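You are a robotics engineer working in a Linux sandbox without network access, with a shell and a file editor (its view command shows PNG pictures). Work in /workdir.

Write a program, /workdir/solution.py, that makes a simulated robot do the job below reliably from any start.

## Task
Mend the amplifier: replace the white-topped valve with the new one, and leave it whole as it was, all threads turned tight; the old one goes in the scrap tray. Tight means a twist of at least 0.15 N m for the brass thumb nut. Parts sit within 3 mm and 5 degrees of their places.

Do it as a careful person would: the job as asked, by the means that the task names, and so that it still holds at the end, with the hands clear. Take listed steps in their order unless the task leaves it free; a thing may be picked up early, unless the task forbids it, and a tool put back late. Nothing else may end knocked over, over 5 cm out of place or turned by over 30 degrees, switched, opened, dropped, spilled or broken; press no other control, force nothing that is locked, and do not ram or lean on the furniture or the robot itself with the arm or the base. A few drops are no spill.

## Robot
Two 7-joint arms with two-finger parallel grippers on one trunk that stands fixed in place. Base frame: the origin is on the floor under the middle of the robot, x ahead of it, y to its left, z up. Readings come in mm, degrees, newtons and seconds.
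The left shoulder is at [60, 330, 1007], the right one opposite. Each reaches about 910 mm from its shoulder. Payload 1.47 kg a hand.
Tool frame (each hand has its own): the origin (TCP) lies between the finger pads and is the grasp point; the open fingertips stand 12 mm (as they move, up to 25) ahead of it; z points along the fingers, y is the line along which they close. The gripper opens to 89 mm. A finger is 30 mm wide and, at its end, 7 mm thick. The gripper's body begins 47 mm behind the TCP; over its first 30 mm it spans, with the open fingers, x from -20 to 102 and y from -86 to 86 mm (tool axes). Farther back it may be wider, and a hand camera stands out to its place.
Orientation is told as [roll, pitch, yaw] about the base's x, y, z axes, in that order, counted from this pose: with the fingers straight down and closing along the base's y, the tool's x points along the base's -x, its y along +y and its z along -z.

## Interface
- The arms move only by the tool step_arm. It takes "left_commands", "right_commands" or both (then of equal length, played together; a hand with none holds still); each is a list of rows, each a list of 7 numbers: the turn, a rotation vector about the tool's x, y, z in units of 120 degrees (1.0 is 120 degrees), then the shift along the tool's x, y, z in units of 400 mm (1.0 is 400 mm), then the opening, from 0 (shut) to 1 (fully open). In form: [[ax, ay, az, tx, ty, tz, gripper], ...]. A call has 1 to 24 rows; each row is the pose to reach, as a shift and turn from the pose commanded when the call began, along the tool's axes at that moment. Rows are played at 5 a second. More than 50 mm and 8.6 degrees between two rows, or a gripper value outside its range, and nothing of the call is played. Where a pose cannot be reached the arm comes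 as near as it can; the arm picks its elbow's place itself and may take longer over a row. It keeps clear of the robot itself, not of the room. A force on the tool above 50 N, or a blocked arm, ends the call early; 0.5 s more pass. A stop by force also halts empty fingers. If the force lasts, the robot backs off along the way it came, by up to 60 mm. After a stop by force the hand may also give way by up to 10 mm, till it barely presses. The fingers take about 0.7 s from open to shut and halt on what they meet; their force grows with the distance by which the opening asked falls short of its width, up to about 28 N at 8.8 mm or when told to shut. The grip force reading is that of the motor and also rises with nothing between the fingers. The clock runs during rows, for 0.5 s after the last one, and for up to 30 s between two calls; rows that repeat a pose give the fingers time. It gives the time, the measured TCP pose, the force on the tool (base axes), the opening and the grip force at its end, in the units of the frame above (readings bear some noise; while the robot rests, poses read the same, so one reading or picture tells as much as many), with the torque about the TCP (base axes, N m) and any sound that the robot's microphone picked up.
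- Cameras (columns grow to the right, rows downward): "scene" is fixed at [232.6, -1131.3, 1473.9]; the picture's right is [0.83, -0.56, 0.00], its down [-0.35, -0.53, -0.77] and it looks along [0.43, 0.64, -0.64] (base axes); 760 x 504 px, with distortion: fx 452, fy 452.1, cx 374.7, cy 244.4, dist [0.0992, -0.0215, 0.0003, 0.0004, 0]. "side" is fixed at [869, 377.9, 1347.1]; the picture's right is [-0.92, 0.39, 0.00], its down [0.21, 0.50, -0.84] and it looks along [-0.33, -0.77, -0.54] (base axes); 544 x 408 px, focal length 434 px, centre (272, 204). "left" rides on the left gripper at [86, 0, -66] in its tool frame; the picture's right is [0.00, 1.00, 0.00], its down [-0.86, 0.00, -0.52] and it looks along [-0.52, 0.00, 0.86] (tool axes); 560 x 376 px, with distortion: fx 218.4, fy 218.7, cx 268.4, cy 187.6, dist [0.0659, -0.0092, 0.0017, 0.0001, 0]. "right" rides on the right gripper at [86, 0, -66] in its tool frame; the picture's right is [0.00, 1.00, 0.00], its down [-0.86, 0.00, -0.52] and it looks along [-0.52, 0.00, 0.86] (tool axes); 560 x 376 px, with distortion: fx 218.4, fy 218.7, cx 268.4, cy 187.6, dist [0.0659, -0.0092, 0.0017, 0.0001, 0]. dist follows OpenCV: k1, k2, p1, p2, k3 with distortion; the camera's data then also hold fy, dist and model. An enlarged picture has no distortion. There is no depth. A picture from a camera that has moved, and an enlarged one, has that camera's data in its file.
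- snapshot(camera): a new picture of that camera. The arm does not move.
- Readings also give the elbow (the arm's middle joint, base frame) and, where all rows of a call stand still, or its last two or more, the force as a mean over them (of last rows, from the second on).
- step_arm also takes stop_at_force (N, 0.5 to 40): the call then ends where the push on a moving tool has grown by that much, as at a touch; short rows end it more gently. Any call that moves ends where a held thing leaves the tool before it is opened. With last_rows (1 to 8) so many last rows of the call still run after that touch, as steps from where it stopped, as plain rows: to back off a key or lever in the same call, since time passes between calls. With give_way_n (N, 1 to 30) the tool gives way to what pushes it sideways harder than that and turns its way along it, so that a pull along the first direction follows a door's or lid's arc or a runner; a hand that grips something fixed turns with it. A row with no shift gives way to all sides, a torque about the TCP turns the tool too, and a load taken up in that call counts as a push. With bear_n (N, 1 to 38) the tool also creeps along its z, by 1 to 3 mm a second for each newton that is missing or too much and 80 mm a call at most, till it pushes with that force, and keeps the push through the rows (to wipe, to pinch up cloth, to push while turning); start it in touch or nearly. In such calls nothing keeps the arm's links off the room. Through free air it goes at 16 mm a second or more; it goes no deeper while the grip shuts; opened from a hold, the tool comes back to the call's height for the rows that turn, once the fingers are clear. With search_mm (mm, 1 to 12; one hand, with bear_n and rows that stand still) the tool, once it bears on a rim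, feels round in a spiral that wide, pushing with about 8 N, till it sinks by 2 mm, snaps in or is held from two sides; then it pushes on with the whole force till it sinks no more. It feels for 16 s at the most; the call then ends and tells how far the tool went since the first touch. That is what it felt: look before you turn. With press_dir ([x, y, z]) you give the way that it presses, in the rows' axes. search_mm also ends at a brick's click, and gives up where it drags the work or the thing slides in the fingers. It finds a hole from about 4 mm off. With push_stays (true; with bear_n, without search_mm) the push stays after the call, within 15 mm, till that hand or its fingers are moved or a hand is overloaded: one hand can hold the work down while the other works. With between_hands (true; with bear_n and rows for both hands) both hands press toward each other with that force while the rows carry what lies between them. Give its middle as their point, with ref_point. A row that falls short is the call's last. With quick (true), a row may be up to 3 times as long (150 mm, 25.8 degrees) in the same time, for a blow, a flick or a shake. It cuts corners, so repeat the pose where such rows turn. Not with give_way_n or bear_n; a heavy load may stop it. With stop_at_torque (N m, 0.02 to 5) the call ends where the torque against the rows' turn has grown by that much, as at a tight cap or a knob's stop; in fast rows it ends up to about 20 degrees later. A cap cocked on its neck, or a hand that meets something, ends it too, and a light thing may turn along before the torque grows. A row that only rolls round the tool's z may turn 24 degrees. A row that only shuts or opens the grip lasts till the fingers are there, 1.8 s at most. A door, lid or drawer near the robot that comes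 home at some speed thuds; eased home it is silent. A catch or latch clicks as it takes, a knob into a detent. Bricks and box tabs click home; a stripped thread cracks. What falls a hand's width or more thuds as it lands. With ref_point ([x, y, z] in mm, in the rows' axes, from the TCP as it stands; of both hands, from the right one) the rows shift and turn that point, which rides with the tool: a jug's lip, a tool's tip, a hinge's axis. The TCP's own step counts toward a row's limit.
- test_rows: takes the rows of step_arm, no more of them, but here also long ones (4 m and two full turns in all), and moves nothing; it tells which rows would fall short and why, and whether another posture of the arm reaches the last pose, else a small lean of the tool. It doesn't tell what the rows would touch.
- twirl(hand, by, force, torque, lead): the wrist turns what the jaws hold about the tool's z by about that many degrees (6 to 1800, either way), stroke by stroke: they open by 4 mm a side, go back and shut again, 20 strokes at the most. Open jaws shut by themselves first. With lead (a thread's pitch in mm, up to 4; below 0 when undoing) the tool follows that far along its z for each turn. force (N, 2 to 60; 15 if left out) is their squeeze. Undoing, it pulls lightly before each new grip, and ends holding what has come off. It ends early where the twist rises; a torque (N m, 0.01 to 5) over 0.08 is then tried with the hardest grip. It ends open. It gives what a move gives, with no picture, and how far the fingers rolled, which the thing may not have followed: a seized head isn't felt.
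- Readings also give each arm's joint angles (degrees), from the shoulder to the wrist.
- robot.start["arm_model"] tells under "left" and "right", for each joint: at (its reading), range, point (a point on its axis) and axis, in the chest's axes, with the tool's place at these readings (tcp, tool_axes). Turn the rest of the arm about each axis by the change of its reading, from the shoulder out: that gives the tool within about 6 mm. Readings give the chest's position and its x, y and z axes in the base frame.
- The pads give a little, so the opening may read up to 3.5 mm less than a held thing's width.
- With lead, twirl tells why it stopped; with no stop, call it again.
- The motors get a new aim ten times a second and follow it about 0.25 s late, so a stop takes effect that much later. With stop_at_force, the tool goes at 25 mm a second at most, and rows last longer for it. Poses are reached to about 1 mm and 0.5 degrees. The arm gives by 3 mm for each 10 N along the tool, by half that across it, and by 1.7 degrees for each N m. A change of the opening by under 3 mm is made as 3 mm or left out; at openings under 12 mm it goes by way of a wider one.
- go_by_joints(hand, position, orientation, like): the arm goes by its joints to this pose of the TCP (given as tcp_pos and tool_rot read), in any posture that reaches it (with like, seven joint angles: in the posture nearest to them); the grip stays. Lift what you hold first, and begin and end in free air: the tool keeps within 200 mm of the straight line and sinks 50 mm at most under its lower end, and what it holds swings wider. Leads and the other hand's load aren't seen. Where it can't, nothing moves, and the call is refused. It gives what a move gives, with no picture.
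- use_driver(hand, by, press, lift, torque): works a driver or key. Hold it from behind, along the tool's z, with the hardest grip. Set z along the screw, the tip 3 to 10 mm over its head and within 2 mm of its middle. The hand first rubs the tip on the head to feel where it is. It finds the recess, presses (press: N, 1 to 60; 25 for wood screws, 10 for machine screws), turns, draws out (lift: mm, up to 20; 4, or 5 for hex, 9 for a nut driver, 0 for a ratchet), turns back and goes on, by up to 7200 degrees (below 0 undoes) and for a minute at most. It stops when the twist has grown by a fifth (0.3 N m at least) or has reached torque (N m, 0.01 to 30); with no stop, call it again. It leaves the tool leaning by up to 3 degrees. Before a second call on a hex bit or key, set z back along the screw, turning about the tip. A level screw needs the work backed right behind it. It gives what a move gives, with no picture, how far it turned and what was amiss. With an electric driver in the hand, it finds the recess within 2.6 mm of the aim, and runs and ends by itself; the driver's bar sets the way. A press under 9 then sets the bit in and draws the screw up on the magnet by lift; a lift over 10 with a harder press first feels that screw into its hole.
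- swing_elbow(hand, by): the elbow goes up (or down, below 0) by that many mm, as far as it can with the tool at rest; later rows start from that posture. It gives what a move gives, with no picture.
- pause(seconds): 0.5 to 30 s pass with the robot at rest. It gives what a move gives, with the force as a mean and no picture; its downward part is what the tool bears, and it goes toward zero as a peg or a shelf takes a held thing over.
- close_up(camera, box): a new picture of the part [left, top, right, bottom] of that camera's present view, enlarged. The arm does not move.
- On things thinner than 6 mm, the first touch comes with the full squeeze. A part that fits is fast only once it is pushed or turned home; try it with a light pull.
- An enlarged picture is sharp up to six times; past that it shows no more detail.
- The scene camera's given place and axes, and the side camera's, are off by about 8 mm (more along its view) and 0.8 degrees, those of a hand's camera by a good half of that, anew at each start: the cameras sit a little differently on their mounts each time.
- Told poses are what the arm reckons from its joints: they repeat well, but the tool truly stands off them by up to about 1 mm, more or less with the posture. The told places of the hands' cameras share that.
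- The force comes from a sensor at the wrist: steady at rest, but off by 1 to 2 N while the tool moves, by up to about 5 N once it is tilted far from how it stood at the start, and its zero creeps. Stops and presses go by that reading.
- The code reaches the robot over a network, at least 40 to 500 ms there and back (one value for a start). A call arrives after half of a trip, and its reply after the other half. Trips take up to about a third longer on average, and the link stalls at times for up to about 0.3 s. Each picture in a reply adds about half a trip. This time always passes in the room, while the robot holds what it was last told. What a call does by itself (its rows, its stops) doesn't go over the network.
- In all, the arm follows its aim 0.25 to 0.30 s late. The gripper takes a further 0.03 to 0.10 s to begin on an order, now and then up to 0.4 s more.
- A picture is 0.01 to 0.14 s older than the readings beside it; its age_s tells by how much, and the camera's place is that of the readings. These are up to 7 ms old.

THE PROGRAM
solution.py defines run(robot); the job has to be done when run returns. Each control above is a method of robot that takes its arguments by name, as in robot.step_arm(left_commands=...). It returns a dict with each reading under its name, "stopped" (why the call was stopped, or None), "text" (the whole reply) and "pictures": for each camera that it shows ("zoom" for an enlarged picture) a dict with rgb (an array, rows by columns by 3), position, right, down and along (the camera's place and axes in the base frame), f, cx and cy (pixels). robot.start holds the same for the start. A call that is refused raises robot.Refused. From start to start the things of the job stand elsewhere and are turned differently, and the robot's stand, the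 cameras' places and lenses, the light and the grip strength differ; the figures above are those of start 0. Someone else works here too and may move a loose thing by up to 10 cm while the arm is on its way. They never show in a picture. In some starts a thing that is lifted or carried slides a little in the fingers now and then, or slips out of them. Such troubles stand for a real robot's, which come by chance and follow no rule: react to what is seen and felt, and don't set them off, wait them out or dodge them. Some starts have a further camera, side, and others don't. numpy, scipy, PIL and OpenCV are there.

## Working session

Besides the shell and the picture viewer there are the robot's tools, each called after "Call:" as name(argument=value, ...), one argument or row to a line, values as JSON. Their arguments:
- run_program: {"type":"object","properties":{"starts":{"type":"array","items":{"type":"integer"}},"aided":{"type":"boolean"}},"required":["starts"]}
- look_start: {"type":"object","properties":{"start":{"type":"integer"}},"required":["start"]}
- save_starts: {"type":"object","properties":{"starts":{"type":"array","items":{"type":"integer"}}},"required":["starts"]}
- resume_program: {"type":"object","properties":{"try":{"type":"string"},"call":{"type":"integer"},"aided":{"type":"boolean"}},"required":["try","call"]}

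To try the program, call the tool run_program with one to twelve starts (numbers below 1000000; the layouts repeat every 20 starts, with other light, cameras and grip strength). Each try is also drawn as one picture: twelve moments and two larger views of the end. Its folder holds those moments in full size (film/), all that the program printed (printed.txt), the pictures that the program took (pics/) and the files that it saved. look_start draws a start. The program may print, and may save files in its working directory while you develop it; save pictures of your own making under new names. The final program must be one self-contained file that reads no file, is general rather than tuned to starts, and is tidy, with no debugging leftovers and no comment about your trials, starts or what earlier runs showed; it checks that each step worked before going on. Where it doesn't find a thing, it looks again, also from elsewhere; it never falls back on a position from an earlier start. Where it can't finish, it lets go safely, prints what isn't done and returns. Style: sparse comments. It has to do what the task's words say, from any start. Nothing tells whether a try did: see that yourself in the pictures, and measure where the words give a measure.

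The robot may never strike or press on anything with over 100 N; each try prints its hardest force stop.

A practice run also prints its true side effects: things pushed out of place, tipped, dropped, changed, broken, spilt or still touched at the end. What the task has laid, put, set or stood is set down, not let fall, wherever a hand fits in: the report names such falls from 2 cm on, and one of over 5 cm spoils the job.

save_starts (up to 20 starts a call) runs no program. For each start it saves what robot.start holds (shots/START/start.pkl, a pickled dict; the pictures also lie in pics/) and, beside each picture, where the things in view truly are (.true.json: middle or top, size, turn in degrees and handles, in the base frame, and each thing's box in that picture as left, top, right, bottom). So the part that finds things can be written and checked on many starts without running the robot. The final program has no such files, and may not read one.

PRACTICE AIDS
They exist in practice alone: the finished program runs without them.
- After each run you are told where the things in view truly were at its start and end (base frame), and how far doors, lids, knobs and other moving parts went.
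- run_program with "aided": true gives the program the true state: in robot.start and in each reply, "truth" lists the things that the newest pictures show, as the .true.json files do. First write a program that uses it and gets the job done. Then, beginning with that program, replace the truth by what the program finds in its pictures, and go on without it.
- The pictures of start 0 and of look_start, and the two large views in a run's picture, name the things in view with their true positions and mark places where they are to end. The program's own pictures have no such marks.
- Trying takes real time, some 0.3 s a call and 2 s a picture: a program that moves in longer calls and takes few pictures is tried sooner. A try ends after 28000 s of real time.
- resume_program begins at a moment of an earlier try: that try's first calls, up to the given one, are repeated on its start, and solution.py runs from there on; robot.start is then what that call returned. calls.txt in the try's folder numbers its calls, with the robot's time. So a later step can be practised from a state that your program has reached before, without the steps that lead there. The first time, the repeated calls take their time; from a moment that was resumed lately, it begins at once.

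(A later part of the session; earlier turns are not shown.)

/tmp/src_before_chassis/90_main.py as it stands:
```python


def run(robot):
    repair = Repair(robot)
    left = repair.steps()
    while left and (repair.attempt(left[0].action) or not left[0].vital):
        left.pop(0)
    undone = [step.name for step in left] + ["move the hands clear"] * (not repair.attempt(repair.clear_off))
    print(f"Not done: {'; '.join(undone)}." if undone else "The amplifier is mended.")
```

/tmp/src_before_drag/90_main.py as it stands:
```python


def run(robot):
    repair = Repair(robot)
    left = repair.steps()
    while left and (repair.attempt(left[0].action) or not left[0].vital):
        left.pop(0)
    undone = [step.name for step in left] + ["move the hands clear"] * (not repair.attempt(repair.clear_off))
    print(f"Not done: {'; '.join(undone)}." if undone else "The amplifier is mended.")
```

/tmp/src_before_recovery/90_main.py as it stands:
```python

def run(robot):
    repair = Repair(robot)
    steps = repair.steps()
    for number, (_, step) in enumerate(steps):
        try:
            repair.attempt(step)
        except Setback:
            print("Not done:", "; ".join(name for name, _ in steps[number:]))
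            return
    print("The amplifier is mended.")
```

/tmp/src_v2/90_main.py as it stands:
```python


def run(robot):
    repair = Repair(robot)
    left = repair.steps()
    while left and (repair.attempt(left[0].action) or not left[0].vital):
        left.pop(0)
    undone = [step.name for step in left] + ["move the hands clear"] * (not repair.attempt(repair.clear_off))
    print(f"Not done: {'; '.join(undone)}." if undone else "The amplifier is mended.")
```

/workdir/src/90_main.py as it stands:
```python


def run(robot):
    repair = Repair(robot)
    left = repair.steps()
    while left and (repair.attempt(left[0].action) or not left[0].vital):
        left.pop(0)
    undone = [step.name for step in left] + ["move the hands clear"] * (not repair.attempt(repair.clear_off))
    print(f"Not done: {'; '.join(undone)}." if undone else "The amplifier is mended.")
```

```bash
cd /workdir; ls; ls dev src; cat dev/build.sh; wc -l src/*.py; diff -rq src /tmp/src_v2
```

```text
__pycache__
dev
pics
runs
shots
solution.py
src
start0
dev:
a.png
allnut.pkl
b.png
bare.pkl
base.py
build.sh
cal.pkl
cal0.pkl
ed.py
flip.pkl
kin0.py
lay2.pkl
layout.py
layouts.pkl
lib.py
logs.py
m2.sh
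m_left_0.png
m_left_1.png
m_right_0.png
m_right_1.png
m_scene_0.png
m_scene_1.png
main.py
mk_all.py
mk_bare.py
mk_fits.py
mk_flip.py
mk_lay.py
mk_nut.py
mock.py
mock2.py
mont.py
nut.pkl
nutdata.py
opt.py
opt_x.py
plan.py
rec.py
restore.py
sb.sh
sheet.py
solution_v1.py
solution_v2.py
summ.py
t_allnut.py
t_cal.py
t_cal2.py
t_cal3.py
t_col.py
t_expo.py
t_flip.py
t_geo.py
t_geo0.py
t_geo2.py
t_geo3.py
t_get.py
t_held.py
t_ik.py
t_inhand.py
t_map.py
t_map2.py
t_moved.py
t_moved2.py
t_nseek.py
t_path.py
t_q.py
t_rows.py
t_seek.py
t_show.py
t_spots.py
t_sup.py
t_v.py
t_vseek.py
t_vseek2.py
t_wide.py
vseek.pkl
x_alley.py
x_collect.py
x_drop.py
x_ins.py
x_move.py
x_res.py
x_roll.py
x_slip.py

src:
10_geometry.py
20_arm.py
30_view.py
32_edges.py
40_things.py
50_hand.py
60_workshop.py
70_repair.py
90_main.py
#!/bin/bash
# build.sh [extra files]: concatenates src into solution.py
cd /workdir; cat src/[0-8]*.py > dev/lib.py; cat dev/lib.py ${@:-src/90_main.py} > solution.py; python -m py_compile solution.py
  125 src/10_geometry.py
  109 src/20_arm.py
  143 src/30_view.py
  151 src/32_edges.py
  444 src/40_things.py
  267 src/50_hand.py
  450 src/60_workshop.py
  359 src/70_repair.py
    9 src/90_main.py
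 2057 total
Files src/40_things.py and /tmp/src_v2/40_things.py differ
Files src/60_workshop.py and /tmp/src_v2/60_workshop.py differ
Files src/70_repair.py and /tmp/src_v2/70_repair.py differ
```

```bash
cd /workdir; cat src/60_workshop.py src/70_repair.py src/90_main.py | head -c 29000
```

```text
# ---------------------------------------------------------------- finding, taking and setting down

Route = collections.namedtuple("Route", "cost hand place grip goal")
NO_ROUTE = Route(np.inf, None, None, None, None)
AWKWARD = 14
PLAN = np.meshgrid(np.arange(-200, 1200, 10.), np.arange(-1200, 1200, 10.), indexing="ij")
LOOKOUTS = (300, 20, 180, 220), (330, 30, 70, 280), (350, 30, -70, 400), (420, 10, 0, 900)


class Workshop:
    def __init__(self, robot):
        self.robot, self.working, self.blocked, self.reserved = robot, None, [], []
        self.hands = [Hand(robot, name, self.obstacles) for name in ("left", "right")]
        self.amp, self.leaflet = Amplifier("amplifier"), Leaflet("leaflet")
        self.tray, self.holder, self.bar = Tray("scrap tray"), Holder("valve holder"), Bar("bar")
        self.nuts = [Nut("first nut"), Nut("second nut")]
        self.old, self.kept, self.new = Valve("old valve", white=True), Valve("sound valve"), Valve("new valve")
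        self.socket = Socket("socket")
        self.things = [self.amp, self.leaflet, self.tray, self.holder, self.socket, self.bar, *self.nuts,
                       self.old, self.kept, self.new]
        owners = {hand.name: hand for hand in self.hands}
        self.views = [View(picture, owners.get(camera)) for camera, picture in robot.start["pictures"].items()]
        self.fixed = [camera for camera in robot.start["pictures"] if camera not in owners]

    def standing(self, but=None):
        return [thing for thing in self.things if thing is not but and thing.offset is not None and not thing.in_hand]

    def obstacles(self, hand=None, but=None):
        prisms = [prism for thing in self.standing(but) for prism in thing.prisms()]
        idle = [other for other in self.hands if hand not in (None, other)]
        return prisms + [(*pos(other.pose)[:2], 0, 0, 0, 115, 2000) for other in idle]

    def switch(self, hand):
        if hand is not self.working:
            self.hands[hand is self.hands[0]].park()
            self.working = hand
        return hand

    def use(self, hand):
        """Readies a hand for exact work."""
        if not self.switch(hand).calibrated and not self.calibrate(hand):
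            raise Setback("the amplifier is no longer in its place")
        return hand

    def observer(self, point):
        """The hand that holds something, or else the one that is best placed to look at a point."""
        return min(self.hands, key=lambda hand: (not hand.held,
                                                 np.linalg.norm(point - hand.chain.shoulder) - 130 * hand.calibrated))

    def calibrate(self, hand):
        """Finds the amplifier from four sides, and with it how the hand's camera sits; tells whether it could."""
        amp, views = self.amp, []
        if not self.switch(hand).held:
            hand.set_jaws(JAWS)
        point = apply(amp.pose, [[0, 0, 110]])[0]
        for side in (-120, -40, 40, 120):
            if hand.face(point, 230, 25, azimuth(point - hand.chain.shoulder) + side):
                views.append(hand.snapshot())
        if len(views) < 3:
            raise Setback(f"the {hand.name} hand gets no view of the amplifier")
        for reach, angle, step in ((50, 18, 5), (125, 36, 6)):
            shifts, turns = lattice(span(reach, step), span(reach, step), [0]), about(Z, span(angle, step / 2.5))
            rough = best(scan(views, amp.outline, amp.pose, shifts, turns, step + 1), amp.pose)[0]
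            T = self.bundle(hand, views, rough)
            if T is not None:
                if not amp.sure or gap(T, amp.pose) > 3:
                    amp.put(T)
                hand.calibrated = amp.sure = True
                self.views += views
                return True
        amp.sure = False
        return False

    def bundle(self, hand, views, rough):
        """Fits the amplifier's pose to all views at once, and the mount of a camera that is not yet known."""
        def place(p):
            hand.camera = known @ shift(p[:3]) @ turn(p[3:6])
            return rough @ flat(p[6], p[7], 0, p[8])

        outline, known, traces = self.amp.outline, hand.camera, []
        for view in views:
            T = best(locate(view, outline, up(z) @ rough, (12, 12, 0, 0, 0, 4)) for z in span(16, 8))[0]
            T = refine(view, outline, T, (5, 5, 8, 0, 0, 2), (3, 2, 1.2))[0]
            traces.append(Trace(view, outline, T))
            traces[-1].match(T, 1)
        p, spread = np.zeros(9), np.r_[np.array([3, 3, 8, .4, .4, .4]) / (1000 if hand.calibrated else 1), 20, 20, 5]
        for noise in (8, 4, 2, 1, .4):
            p = solve_pose(traces, place, p, spread, noise)
        for reach in (1.5, 1):
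            traces = [Trace(view, outline, place(p)) for view in views]
            for trace in traces:
                trace.match(place(p), reach)
            p = solve_pose(traces, place, p, spread, .4)
        T = place(p)
        if sorted(trace.support(T) for trace in traces)[-3] > self.amp.least_support:
            return T
        hand.camera = known
        return None

    def confirm(self, thing, view, reach=7):
        pose, support = thing.fit(view, reach)
        twins = [other for other in self.standing(thing) if type(other) is type(thing) and other.sure]
        thing.sure = support > thing.least_support and all(gap(other.pose, pose) > 14 for other in twins)
        if thing.sure:
            thing.put(pose, thing.parent)
        return thing.sure

    def inspect(self, hand, thing, reach=7):
        return self.confirm(thing, hand.close_up(thing.extent(reach + 8)), reach)

    def screened(self, hand, thing):
        """Whether the amplifier's parts hide a loose thing from a hand's camera."""
        sight = np.linspace(pos(thing.pose) + 8 * Z, pos(hand.pose @ hand.camera), 20)
        return thing.parent is None and (sight[:, 2] < ground(*sight[:, :2].T, self.amp.prisms())).any()

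    def need(self, *things):
        for thing in things:
            if not thing.sure:
                self.find(thing)

    def find(self, thing):
        """Looks for a thing where it last sat, then on the bench, then for its having toppled."""
        if thing is self.amp and self.calibrate(self.observer(pos(thing.pose))):
            return
        parent, offset = (thing.parent, thing.offset) if thing.parent else thing.perch or (None, None)
        if parent and not self.recognise(parent):
            self.find(parent)
        if parent and self.perched(thing, thing.seated(parent.pose @ offset), parent) or self.search(thing):
            return
        if not (parent and self.perched(thing, thing.toppled(parent.pose @ offset))):
            raise Setback(f"the {thing.name} was not found")

    def glances(self, point, distance, tilt, extent, subject):
        """Enlarged views of a point from two sides, in which the other things are masked."""
        hand = self.use(self.observer(point))
        for side, more in ((180, 0), (60, 12)):
            if hand.face(point, distance, tilt + more, side + azimuth(point - hand.chain.shoulder)):
                yield self.masked(hand.close_up(extent), subject)

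    def masked(self, view, subject):
        view.blockers = np.vstack([view.blockers] + [placed(other.pose, other.balls) for other in self.standing(subject)
                                                     if other.sure and other is not subject.parent])
        return view

    def recognise(self, thing, reach=7):
        """Whether a thing is within reach of where it is thought to be."""
        for view in self.glances(pos(thing.pose), thing.viewing, thing.obliquity, thing.extent(reach + 16), thing):
            if reach > 7:
                thing.put(thing.fit(view, reach)[0], thing.parent)
            if self.confirm(thing, view, 7 if reach == 7 else 3):
                return True
        return False

    def perched(self, thing, guesses, parent=None):
        if not guesses:
            return False
        poses = np.array([pose for pose, _ in guesses])
        extent = apply(poses @ inv(thing.pose), thing.extent(22)).reshape(-1, 3)
        for view in self.glances(pos(poses).mean(0), thing.viewing + 20, 25, extent, thing):
            pose, support = best(locate(view, thing.outline, pose, spread) for pose, spread in guesses)
            if support > thing.least_support:
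                thing.put(pose, parent)
                thing.sure, thing.propped = True, parent is None
                return True
        return False

    def lookouts(self, point):
        """Views of the bench round a point, from ever farther off, each with the radius that it is good for."""
        for distance, tilt, side, radius in LOOKOUTS:
            hand = self.switch(self.observer(point))
            if hand.face(point, distance, tilt, side + azimuth(point - hand.chain.shoulder)):
                self.views.append(hand.snapshot())
                yield self.views[-1], radius
        for camera in self.fixed:
            yield View(self.robot.snapshot(camera=camera)["pictures"][camera]), 900

    def search(self, thing):
        if not thing.patches or thing is self.amp and self.working.held:
            return False
        before, last = copy.copy(thing), flat(*pos(thing.pose)[:2], BENCH)
        views, avoid, props, refuted = [], [], [], []
        for other in self.standing(thing):
            if other.sure and other.parent is not thing:
                (avoid if thing.shuns(other) else props).extend(other.prisms())
        for view, radius in self.lookouts(pos(last)):
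            views.append(view if thing is self.amp else self.masked(view, thing))
            for group, barred in ((views[-1:], []), (views, refuted)):
                spots = seek(group, thing.patches, thing.turns, around(pos(last), radius), 3 if radius < 300 else 5,
                             avoid + barred, props if isinstance(thing, Nut) else ())
                spot, score = thing.likeliest(spots, views[-1])
                if score > .3:
                    thing.lose(spot)
                    thing.propped = thing is self.new and gap(spot, self.holder.pose) < 95
                    if self.calibrate(self.observer(pos(spot))) if thing is self.amp else self.recognise(thing, 14):
                        return True
                    vars(thing).update(vars(before))
                    refuted.append((*pos(spot)[:2], 0, 0, 0, 30, 2000))
        return False

    def bench_map(self):
        """How far each place of the floor plan lies inside the bench's edge, and from all that is not bare bench."""
        bare = (overhead(self.views, "bench", *PLAN, BENCH) > .45).astype(np.uint8)
        broad = cv2.morphologyEx(bare, cv2.MORPH_OPEN, np.ones((4, 4)))
        covered = np.uint8(beside(*PLAN, self.amp.prisms()[0]) < 60)
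        labels = cv2.connectedComponents(broad | covered)[1]
        outline = cv2.convexHull(cv2.findNonZero(broad * (labels == labels[covered > 0][0])))
        top = cv2.fillConvexPoly(np.zeros_like(bare), outline, 1)
        return [10 * cv2.distanceTransform(mask, cv2.DIST_L2, 5) for mask in (top, bare)]

    def reaches(self, x, y):
        return np.array([np.hypot(x - hand.chain.shoulder[0], y - hand.chain.shoulder[1]) for hand in self.hands])

    def footing(self, thing, poses):
        """What it costs to leave a thing in these poses: best is bare bench in easy reach, far from edge and things."""
        balls = placed(poses, thing.balls) * [1, 1, 0, 1]
        cells = (balls[..., 1::-1] - [PLAN[1].min(), PLAN[0].min()]) / 10
        edge, blank = ((sample(distances, cells) - balls[..., 3]).min(-1) for distances in self.bench_map())
        doubtful = [] if self.amp.sure else [self.amp.box(0, 0, 86, 151, 70, 0)]
        reserved = self.reserved if isinstance(thing, Nut) else []
        room = clearance(balls, self.obstacles(but=thing) + self.blocked + doubtful + reserved)
        cost = gap(poses, thing.pose) / 100 + (np.maximum(self.reaches(*pos(poses).T[:2]).min(0).T - 640, 0) / 60) ** 2
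        cost += np.where((edge > 25) & (blank > 12) & (room > 22), 0, np.inf)
        for distance, wanted in ((edge, 120), (room, 70), (clearance(balls, self.holder.prisms()), 90)):
            cost += 9 * (1 - np.minimum(distance / wanted, 1)) ** 2
        return cost

    def spots(self, thing, count=14):
        """The best free places on the bench for each hand, and what each costs."""
        x, y = (values[::2, ::2] for values in PLAN)
        reaches = self.reaches(x, y)
        near = (reaches.min(0) < 780) & (self.bench_map()[1][::2, ::2] > 25)
        T = flat(x[near][:, None], y[near][:, None], BENCH, thing.headings)
        cost, chosen = self.footing(thing, T @ thing.resting), np.zeros(len(T), bool)
        for reach in reaches[:, near]:
            rank = cost.min(1) + np.maximum(reach - 700, 0) / 12
            for _ in range(count):
                i = rank.argmin()
                chosen[i], rank[gap(T[:, 0], T[i, 0]) < 35] = True, np.inf
        fine = chosen[:, None] & np.isfinite(cost)
        if not fine.any():
            if not thing.in_hand:
                list(self.lookouts(pos(thing.pose) * [1, 1, 0] + BENCH * Z))
            raise Setback(f"there is no room on the bench for the {thing.name}")
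        return T[fine], cost[fine]

    def storage(self, thing):
        """The best route to a free place on the bench."""
        return self.route(thing, *thing.layings(*self.spots(thing)))

    def reserve(self, thing):
        """Keeps nuts off the place where a thing would best be stored."""
        stored, goal = copy.copy(thing), self.storage(thing).goal
        stored.put(thing.pose if goal is None else goal)
        self.reserved = stored.prisms()

    def routes(self, thing, places, goals, costs=0, grips=None, hands=None):
        """For each of the places, the cheapest way to take a thing there and bring it to one of the goals."""
        prisms, found = self.obstacles(but=thing), [NO_ROUTE] * len(places)
        poses, extra = grips or thing.grips(places[0])
        moves = swing(places[:, None], goals) / 120 + costs
        extra = np.where(self.tray.pinched(places[:, None] @ poses, thing.gape), np.inf, extra)
        for hand in hands or self.hands:
            take = hand.access(places[:, None] @ poses, thing.gape, prisms) + extra
            take += (hand is not self.working) + 2 * (not hand.calibrated)
            usable = np.flatnonzero(np.isfinite(take).any(0))
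            if len(usable):
                give = hand.access(goals[:, None] @ poses[usable], thing.gape, prisms)
                for i, place in enumerate(places):
                    total = take[i, usable] + give + moves[i, :, None]
                    g, k = np.unravel_index(total.argmin(), total.shape)
                    if total[g, k] < found[i].cost:
                        found[i] = Route(total[g, k], hand, place, poses[usable[k]], goals[g])
        return found

    def route(self, thing, goals, costs=0, grips=None, hands=None):
        places, hand = thing.places(), thing.parent
        if not thing.in_hand:
            return min(self.routes(thing, places, goals, costs, grips, hands), key=lambda route: route.cost)
        poses = inv(places) @ hand.pose
        total = hand.access(goals @ poses[:, None], thing.gape, self.obstacles())
        total += swing(places[:, None], goals) / 120 + costs
        i, g = np.unravel_index(total.argmin(), total.shape)
        return Route(total[i, g], hand, places[i], poses[i], goals[g]) if total[i, g] < np.inf else NO_ROUTE

    def take(self, thing, route):
        """Looks from just behind the grip, then takes hold."""
        hand = route.hand
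        self.use(hand)
        thing.put(route.place, thing.parent)
        hand.travel(back(thing.pose @ route.grip, HOVER))
        hand.set_jaws(thing.gape)
        if not (self.inspect(hand, thing) or self.screened(hand, thing)):
            raise Setback(f"the {thing.name} is no longer in its place")
        if thing.parent is self.amp and thing.home is not None:
            thing.home[:2, 3] = thing.offset[:2, 3]
        T = thing.pose @ route.grip
        if hand.rate(T[None], thing.gape, self.obstacles(but=thing))[0] == np.inf:
            raise Setback(f"the {thing.name} needs another grip")
        if not (hand.glide(back(T, HOVER - 5)) and hand.glide(T, stop_at_force=6)):
            thing.sure = False
            raise Setback(f"the fingers met something beside the {thing.name}")
        hand.set_jaws(0)
        thing.sure = thing.fills(hand.opening)
        if not thing.sure:
            hand.set_jaws(thing.gape)
            raise Setback(f"the fingers missed the {thing.name}")

    def lift(self, hand, thing, height=HOVER):
        start, parent = hand.aim, thing.parent
        thing.perch = parent and (parent, thing.offset)
        thing.put(thing.pose, hand)
        hand.held, thing.offset[1, 3] = thing, 0
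        if not hand.line(up(height) @ start, step=15, stop_at_force=22) and hand.holds:
            hand.line(start, step=5, stop_at_force=6)
            self.let_go(hand, thing.pose, parent)
            thing.sure = False
            raise Setback(f"the {thing.name} is stuck")
        hand.check_hold()

    def pick(self, thing, route):
        if thing.in_hand:
            thing.put(route.place, route.hand)
        else:
            self.take(thing, route)
            self.lift(route.hand, thing)
        return route.hand, route.goal

    def fetch(self, thing, goals, costs=0, grips=None, hands=None):
        """Gets a thing into a grip that suits one of the goals, if need be by way of another place."""
        for _ in range(4):
            self.need(thing)
            route = self.route(thing, goals, costs, grips, hands)
            if route.cost - np.min(costs) > AWKWARD and self.relay(thing, route, goals, costs, grips, hands):
                continue
            if route.hand:
                return self.pick(thing, route)
            if self.storage(thing).hand or not self.drag(thing):
                break
        raise Setback(f"no hand can bring the {thing.name} where it belongs")

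    def relay(self, thing, direct, *task):
        """Sets a thing down where it can be taken better, or on the way to such a place."""
        spots, costs = self.spots(thing, 9)
        for _ in range(2):
            onward = np.array([route.cost for route in self.routes(thing, spots @ thing.resting, *task)])
            fine = onward < direct.cost - 4
            if not fine.any():
                break
            task = thing.layings(spots[fine], costs[fine] + onward[fine])
            route = self.route(thing, *task)
            if route.hand:
                self.lay(*self.pick(thing, route))
                return True
        return False

    def drag(self, thing):
        """Draws a thing that no grip fits toward open bench, under the shut fingertips; tells whether it could."""
        balls, prisms = placed(thing.pose, thing.balls), self.obstacles(but=thing)
        if thing.parent or headroom(balls) > 3:
            return False
        moves = ring(np.array([[30], [55], [80]]), 0, circle(20)).reshape(-1, 3)
        swept = placed(shift(np.multiply.outer([.1, .3, .6], moves)) @ thing.pose, thing.balls)
        costs = self.footing(thing, shift(moves) @ thing.pose)
        costs[clearance(swept, prisms).min(0) < min(clearance(balls, prisms), 5) - .5] = np.inf
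        tops = apply(thing.pose, thing.crest) + thing.girth * Z
        spin, lean = grid(circle(20), [8, 22, 36, 50])
        T = shift(tops)[:, None] @ about(Z, spin) @ grip(lean, 0, 0, 0, 14)
        options = []
        for hand, i in itertools.product(self.hands, np.argsort(costs)[:8]):
            cost = hand.access(T, 0, prisms) + hand.access(shift(moves[i]) @ T, 0, prisms) + lean / 15
            cost += costs[i] + abs(thing.crest[:, 1:]).sum(1, keepdims=True) / 20
            options.append(((hand, T.reshape(-1, 4, 4)[cost.argmin()], moves[i]), -cost.min()))
        (hand, T, move), merit = best(options)
        if merit == -np.inf:
            return False
        self.use(hand)
        hand.travel(up(HOVER) @ T)
        hand.set_jaws(0)
        thing.sure = False
        if hand.glide(up(12) @ T, step=10, stop_at_force=6) and not hand.line(up(-6) @ T, step=4, stop_at_force=3):
            hand.press(4, 16, move)
            thing.put(shift(move) @ thing.pose)
        hand.glide(up(HOVER) @ hand.pose, step=10)
        self.recognise(thing, 14)
        return True

    def store(self, thing):
        """Sees to it that a thing rests on the bench, the right way up."""
        for _ in range(6):
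            self.need(thing)
            if thing.stored:
                return
            route = self.storage(thing)
            if route.hand:
                self.lay(*self.pick(thing, route))
            elif not self.drag(thing):
                break
        raise Setback(f"the {thing.name} could not be laid on the bench")

    def carry(self, hand, goal, height=HOVER):
        hand.travel(up(height) @ goal @ inv(hand.held.offset))

    def aim_at(self, hand, target, goal):
        """Carries over a goal, corrected by a fresh look at the thing it belongs to."""
        place = inv(target.pose) @ goal
        hand.held.perch = target, inv(target.pose) @ hand.held.settled(goal) if target is self.tray else place
        hand.overlook(up(HOVER) @ goal @ inv(hand.held.offset), target.extent(0))
        if not (self.inspect(hand, target) or self.recognise(target)):
            self.find(target)
            raise Moved(f"the {target.name} was not in its place")
        self.carry(hand, target.pose @ place)
        return target.pose @ place

    def let_go(self, hand, pose, parent=None, thing=None):
        thing, hand.held = thing or hand.held, None
        thing.put(pose, parent)
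        thing.perch, thing.propped = parent and (parent, thing.offset), False
        hand.set_jaws(thing.gape)
        hand.glide(back(hand.pose, HOVER), step=15)

    def lay(self, hand, goal, parent=None):
        """Lowers what the hand holds until it touches, and lets go."""
        thing = hand.held
        self.carry(hand, goal)
        T = goal @ inv(thing.offset)
        free = hand.glide(up(16) @ T, step=5, stop_at_force=8) and hand.line(up(-16) @ T, step=4, stop_at_force=3)
        if hand.holds and 9 < hand.above(goal) < 25:
            hand.press(6, 6)
        if free or not hand.holds or hand.above(goal) > 14:
            self.blocked += thing.prisms()
            raise Setback(f"the {thing.name} did not come down on its place")
        self.let_go(hand, thing.settled(goal), parent)
        self.inspect(hand, thing, 20)

    def touch(self, hand, goal, entry):
        """Lowers what the hand holds until it meets something, at most entry above the goal."""
        T, slide = goal @ inv(hand.held.offset), hand.held.slide
        if hand.glide(up(entry + slide + 6) @ T, step=10, stop_at_force=8) and hand.play([hand.aim]):
            hand.glide(up(-7) @ T, step=4, stop_at_force=4)
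        if not hand.stopped or not hand.holds or hand.above(goal) > entry + slide + 4:
            raise Setback(f"the {hand.held.name} did not meet its place")

    def seat(self, hand, goal, entry, search):
        """Lowers what the hand holds into its place, feeling round if it lands on a rim."""
        self.touch(hand, goal, entry)
        if hand.above(goal) > entry / 2:
            hand.press(6, 2, search_mm=search)
            if not hand.holds or hand.above(goal) > entry / 2 + hand.held.slide * ("it sank" in hand.stopped):
                raise Setback(f"the {hand.held.name} did not go into its place")

# ---------------------------------------------------------------- the repair

PITCH, THREAD = 1.0, 6.3
TIGHT, FIRM = .22, .28
Step = collections.namedtuple("Step", "name action vital", defaults=[True])


class Wrench:
    """A hand that works a nut on its stud, within a range of angles."""

    def __init__(self, hand, nut, stud, grip, low, high):
        self.hand, self.nut, self.stud, self.grip, self.low, self.high = hand, nut, stud, grip, low, high
        self.angle = None

    def place(self, angle, rise=0.):
        return self.stud() @ up(self.nut.height + rise) @ about(Z, angle)

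    def twist(self, end, lead=0., jaws=None, **options):
        """Turns to an angle, following a thread of this lead; tells whether it got there."""
        hand, start = self.hand, self.angle
        angles = np.linspace(start, end, int(abs(end - start) / (23 if slant(self.grip @ DOWN) < .01 else 8)) + 2)
        heights = np.clip(self.nut.height + lead * (angles - start) / 360, 0, THREAD)
        ran = hand.play(self.place(angles, heights - self.nut.height) @ self.grip, jaws, **options)
        if not ran:
            middle = (start + end) / 2
            end = middle + yaw_of(inv(self.place(middle)) @ hand.pose @ inv(self.grip))
        self.angle, self.nut.height = end, np.clip(self.nut.height + lead * (end - start) / 360, 0, THREAD)
        self.nut.put(self.place(0), self.nut.parent)
        return ran

    def regrip(self, angle):
        hand = self.hand
        self.twist(self.angle, jaws=self.nut.gape)
        self.twist(angle)
        if gap(hand.pose, hand.aim) > 1.5:
            hand.glide(hand.aim)
        hand.set_jaws(0)
        if hand.stopped or not self.nut.fills(hand.opening):
            self.nut.sure = False
            raise Setback(f"the fingers missed the {self.nut.name}")

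    def undo(self):
        """Turns until a light pull lifts the nut."""
        hand, self.nut.tight = self.hand, False
        for _ in range(int(3600 / (self.high - self.low)) + 1):
            self.twist(self.high, PITCH)
            if self.nut.height > THREAD - 1:
                before = pos(hand.pose)[2]
                hand.line(up(8) @ hand.aim, step=2, stop_at_force=4)
                if pos(hand.pose)[2] > before + 1.2:
                    return
            self.regrip(self.low)
        raise Setback(f"the {self.nut.name} does not come off")

    def do_up(self):
        for _ in range(int(3600 / (self.high - self.low)) + 1):
            if not self.twist(self.low, PITCH, stop_at_torque=.2) and self.tighten() > TIGHT:
                self.nut.height, self.nut.tight = 0, True
                return
            self.regrip(self.high)
        raise Setback(f"the {self.nut.name} does not get tight")

    def tighten(self):
        """Turns on in small steps; gives the greatest torque felt."""
        most = self.hand.torque[2]
        for _ in range(12):
            if most > FIRM or self.angle - 3 < self.low:
                break
            self.twist(self.angle - 3)
            most = max(most, self.hand.torque[2])
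        return most


class Repair(Workshop):
    upset = False

    def survey(self):
        if self.amp.offset is None:
            avoid = []
            for thing in (self.amp, self.leaflet, self.tray, self.holder):
                thing.put(next(seek(self.views, thing.patches, thing.turns, avoid=avoid))[0])
                avoid += thing.prisms()
            self.leaflet.sure = True
            self.bar.mount(self.amp, flat(40, 0, 150))
            for nut, y in zip(self.nuts, (82, -82)):
                nut.mount(self.amp, flat(40, y, 150))
        self.need(self.amp)
        sockets = sorted((flat(40, y, 100) for y in (-36, 36)), key=self.whiteness)
        for valve, socket in zip((self.kept, self.old), sockets):
            valve.mount(self.amp, socket)
        self.socket.mount(self.amp, sockets[1])

    def gather(self):
        self.need(self.holder)
        if self.new.offset is None:
            self.new.put(self.holder.pose @ self.new.resting)
        self.need(self.new, self.tray)
        if self.new.parent is not self.holder:
            self.into_holder()
        self.reserve(self.bar)

    def whiteness(self, socket):
        top = apply(self.amp.pose @ socket, ring(3, 48, circle(45)))
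        return np.mean([np.log(np.median(sample(view.smooth(.8), view.pixels(top))) + 9) for view in self.views[-4:]])

    def wrench(self, nut):
        """The hand, grip and range of turns with which a nut on its stud is best worked."""
        def stud():
            return self.amp.pose @ nut.home

        prisms, options, spins = self.obstacles(but=nut), [], np.arange(0, 720, 4.)
        for hand in self.hands:
            for pose, extra in zip(*nut.grips_from_above()):
                cost = hand.access(stud() @ about(Z, spins) @ pose, nut.gape, prisms)
                for fine, run in itertools.groupby(range(len(spins)), lambda i: cost[i] < np.inf):
                    run = list(run)[:80]
                    if fine and len(run) > 8:
                        total = 200 / len(run) + extra + np.mean(cost[run]) + 2 * (not hand.calibrated)
                        options.append((Wrench(hand, nut, stud, pose, spins[run[1]], spins[run[-2]]), -total))
        if not options:
            raise Setback(f"no ha
```

```bash
cd /workdir; sed -n '110,400p' src/70_repair.py; cat src/90_main.py
```

```text
            return self.amp.pose @ nut.home

        prisms, options, spins = self.obstacles(but=nut), [], np.arange(0, 720, 4.)
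        for hand in self.hands:
            for pose, extra in zip(*nut.grips_from_above()):
                cost = hand.access(stud() @ about(Z, spins) @ pose, nut.gape, prisms)
                for fine, run in itertools.groupby(range(len(spins)), lambda i: cost[i] < np.inf):
                    run = list(run)[:80]
                    if fine and len(run) > 8:
                        total = 200 / len(run) + extra + np.mean(cost[run]) + 2 * (not hand.calibrated)
                        options.append((Wrench(hand, nut, stud, pose, spins[run[1]], spins[run[-2]]), -total))
        if not options:
            raise Setback(f"no hand can turn the {nut.name}")
        return best(options)[0]

    def grasp(self, wrench, angle):
        wrench.angle = angle
        self.take(wrench.nut, Route(0, wrench.hand, wrench.place(angle), wrench.grip, None))

    def unscrew(self, nut):
        self.need(nut)
        if nut.parent is self.amp:
            wrench = self.wrench(nut)
            self.grasp(wrench, wrench.low)
            wrench.undo()
            nut.put(wrench.hand.pose @ inv(wrench.grip), self.amp)
            self.lift(wrench.hand, nut, 14)
            nut.height, nut.perch = THREAD, (self.amp, nut.home @ up(THREAD))
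        self.store(nut)

    def take_off_bar(self):
        for nut in self.nuts:
            if nut.parent is self.amp:
                self.unscrew(nut)
        self.store(self.bar)
        self.reserved = []

    def scrap(self):
        self.need(self.tray, self.old)
        if self.old.parent is not self.tray:
            beds, costs = self.tray.beds()
            hand, goal = self.fetch(self.old, *self.old.layings(self.tray.pose @ beds, costs))
            self.lay(hand, self.aim_at(hand, self.tray, goal), self.tray)

    def into_holder(self, goals=None, costs=0):
        goals = self.holder.pose @ flat(0, 0, 59.75, circle(10)) if goals is None else goals
        hand, goal = self.fetch(self.new, goals, costs)
        self.new.keyed = False
        goal = self.aim_at(hand, self.holder, goal)
        self.seat(hand, goal, 13, 6)
        self.let_go(hand, goal, self.holder)

    def read_stripe(self, bearings):
        """Looks at the upright new valve from these sides, and again from where its stripe is, to key it."""
        valve = self.new
        hand = self.use(self.observer(pos(valve.pose)))

        def look(bearing):
            if not hand.face(apply(valve.pose, [[0, 0, -5]])[0], 165, 40, bearing):
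                return None
            view = hand.close_up(valve.extent(12))
            if not self.confirm(valve, view):
                raise Setback("the new valve does not stand where it was put")
            angle = valve.stripe(view)
            if angle is None:
                return None
            valve.put(valve.pose @ about(Z, angle), valve.parent)
            return azimuth(apply(inv(valve.pose), [pos(view.pose)])[0])

        for bearing in bearings:
            obliquity = look(bearing)
            if obliquity is not None:
                if abs(obliquity) > 30:
                    look(yaw_of(valve.pose))
                valve.keyed = True
                return True
        return False

    def key_in_holder(self):
        """Finds the stripe of the new valve; if no view shows it, the valve is turned for the next look."""
        valve = self.new
        outward = azimuth(pos(valve.pose) - self.working.chain.shoulder)
        if not self.read_stripe(outward + np.array([-110, 0, 110, 180, -55, 55])):
            valve.keyed = True
            try:
                self.into_holder(valve.pose @ about(Z, np.arange(90, 271, 15)))
            finally:
                valve.keyed = False
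            raise Setback("the stripe on the new valve was not seen")

    def insert(self):
        """Stands the new valve in its holder to find its key, and brings it to the socket from there."""
        valve, goals = self.new, self.socket.pose[None]
        if not valve.keyed:
            self.need(self.holder)
            if valve.parent is not self.holder:
                self.into_holder()
            self.key_in_holder()
        if valve.parent is self.holder:
            turns = self.holder.pose @ flat(0, 0, 59.75, circle(15))
            onward = np.array([route.cost for route in self.routes(valve, turns, goals)])
            if self.route(valve, goals).cost > onward.min() + 2.5:
                self.into_holder(turns, 3 * onward)
                self.key_in_holder()
        hand, goal = self.fetch(valve, goals)
        goal = self.aim_at(hand, self.socket, goal)
        self.press_home(hand, goal)
        self.let_go(hand, goal, self.socket)
        valve.snapped = True

    def plug_in(self):
        valve = self.new
        self.need(self.socket, valve)
        if not valve.snapped:
            self.insert()
        self.read_stripe(yaw_of(self.socket.pose) + np.array([0, -35, 35]))
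        if swing(valve.pose, self.socket.pose) > valve.tolerance:
            valve.snapped, valve.tolerance = False, 5
            raise Setback("the new valve sits askew")

    def press_home(self, hand, goal):
        """Tries round the goal until the pins give under a light push, then pushes until they snap in."""
        inward = unit((hand.chain.shoulder - pos(goal)) * [1, 1, 0])  # a pushing arm bends outward
        for nudge in np.vstack([[0, 0, 0], ring(2.2, 0, circle(60))]):
            self.touch(hand, shift(nudge) @ goal, 13)
            entered = hand.press(10, 5, inward) > 1.5 or hand.above(goal) < 7.5
            if entered:
                hand.press(30, 10, 2 * inward, give_way_n=2)
            snapped = "snap" in hand.text
            hand.press(1, 5)
            if snapped:
                return
            if entered:
                break
        raise Setback("the new valve did not snap into its socket")

    def refit_bar(self):
        bar = self.bar
        self.need(self.amp, bar)
        if bar.parent is not self.amp:
            self.store(bar)
            hand, goal = self.fetch(bar, (self.amp.pose @ bar.home)[None])
            goal = self.aim_at(hand, self.amp, goal)
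            self.seat(hand, goal, 14, 4)
            self.let_go(hand, goal, self.amp)
            if not self.inspect(hand, bar, 3):
                raise Setback("the bar does not lie on its posts")

    def barred(self, nut):
        """Whether the bar alone keeps the hands from a fallen nut."""
        if not nut.aloft or self.storage(nut).hand:
            return False
        offset, self.bar.offset = self.bar.offset, None
        try:
            return self.storage(nut).hand is not None
        finally:
            self.bar.offset = offset

    def fasten(self, nuts):
        for nut in nuts:
            if not nut.tight:
                self.screw_on(nut)

    def screw_on(self, nut):
        self.need(self.amp, nut)
        if nut.parent is not self.amp:
            if self.barred(nut):
                self.take_off_bar()
            self.store(nut)
            self.refit_bar()
        wrench = self.wrench(nut)
        hand = wrench.hand
        if nut.parent is self.amp:
            self.grasp(wrench, wrench.high)
        else:
            nut.height, wrench.angle = 6, wrench.high
            goal = wrench.place(wrench.high)
            self.fetch(nut, goal[None], 0, (wrench.grip[None], np.zeros(1)), [hand])
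            goal = self.aim_at(hand, self.amp, goal)
            self.seat(hand, goal, 5, 3)
            slid, hand.held = hand.above(goal) > 2, None
            nut.put(goal, self.amp)
            if slid:
                wrench.regrip(wrench.high)
            nut.height -= 1
        wrench.do_up()
        self.let_go(hand, wrench.place(0), self.amp, nut)

    def recover(self):
        """After a setback: notes what has been lost, draws the hand back and puts down what it holds."""
        hand = self.working
        if hand is None:
            return
        hand.aim, thing = hand.pose, hand.held
        if thing and not hand.holds:
            x, y, _ = pos(thing.pose)
            thing.lose(flat(x, y, ground(x, y, self.obstacles()), yaw_of(thing.pose)))
            hand.held = None
        if not hand.held:
            hand.set_jaws(min(max(hand.opening + 12, 34), JAWS))
        goal = up(30) @ hand.pose if hand.held else back(hand.pose, 30)
        if np.isfinite(hand.chain.solve(goal[None])[1][0]):
            hand.glide(goal, step=15, stop_at_force=25)
        hand.check_hold()
        if hand.held:
            self.put_down(thing)
        self.need(self.amp)

    def put_down(self, thing):
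        if thing is self.new:
            keyed, thing.keyed = thing.keyed, False
            if keyed or self.storage(thing).hand is None:
                return self.into_holder()
        self.store(thing)

    def attempt(self, action, tries=7):
        """Tells whether an action got done, recovering after each setback."""
        for _ in range(tries):
            try:
                if self.upset:
                    self.recover()
                self.upset = False
                action()
                return True
            except (Setback, self.robot.Refused) as setback:
                self.upset = self.upset or not isinstance(setback, Moved)
                print(f"Setback: {setback}")
        self.upset = True
        return False

    def steps(self):
        """A nut that has fallen out of reach may wait until the bar and the old valve are out of the way."""
        def for_nuts(name, action):
            return [Step(name.format(nut.name), functools.partial(action, nut), False) for nut in self.nuts]

        return [Step("find the amplifier", self.survey),
                Step("stand the new valve in its holder", self.gather),
                *for_nuts("take off the {}", self.unscrew),
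                Step("take off the bar", self.take_off_bar),
                Step("put the old valve in the scrap tray", self.scrap),
                *for_nuts("have the {} at hand", self.store),
                Step("plug in the new valve", self.plug_in),
                Step("put the bar back", self.refit_bar),
                Step("tighten the second nut", lambda: self.fasten(self.nuts[1:]), False),
                Step("tighten the nuts", lambda: self.fasten(self.nuts)),
                Step("see the old valve in the scrap tray", self.scrap)]

    def clear_off(self):
        if self.working:
            self.working.park()


def run(robot):
    repair = Repair(robot)
    left = repair.steps()
    while left and (repair.attempt(left[0].action) or not left[0].vital):
        left.pop(0)
    undone = [step.name for step in left] + ["move the hands clear"] * (not repair.attempt(repair.clear_off))
    print(f"Not done: {'; '.join(undone)}." if undone else "The amplifier is mended.")
```

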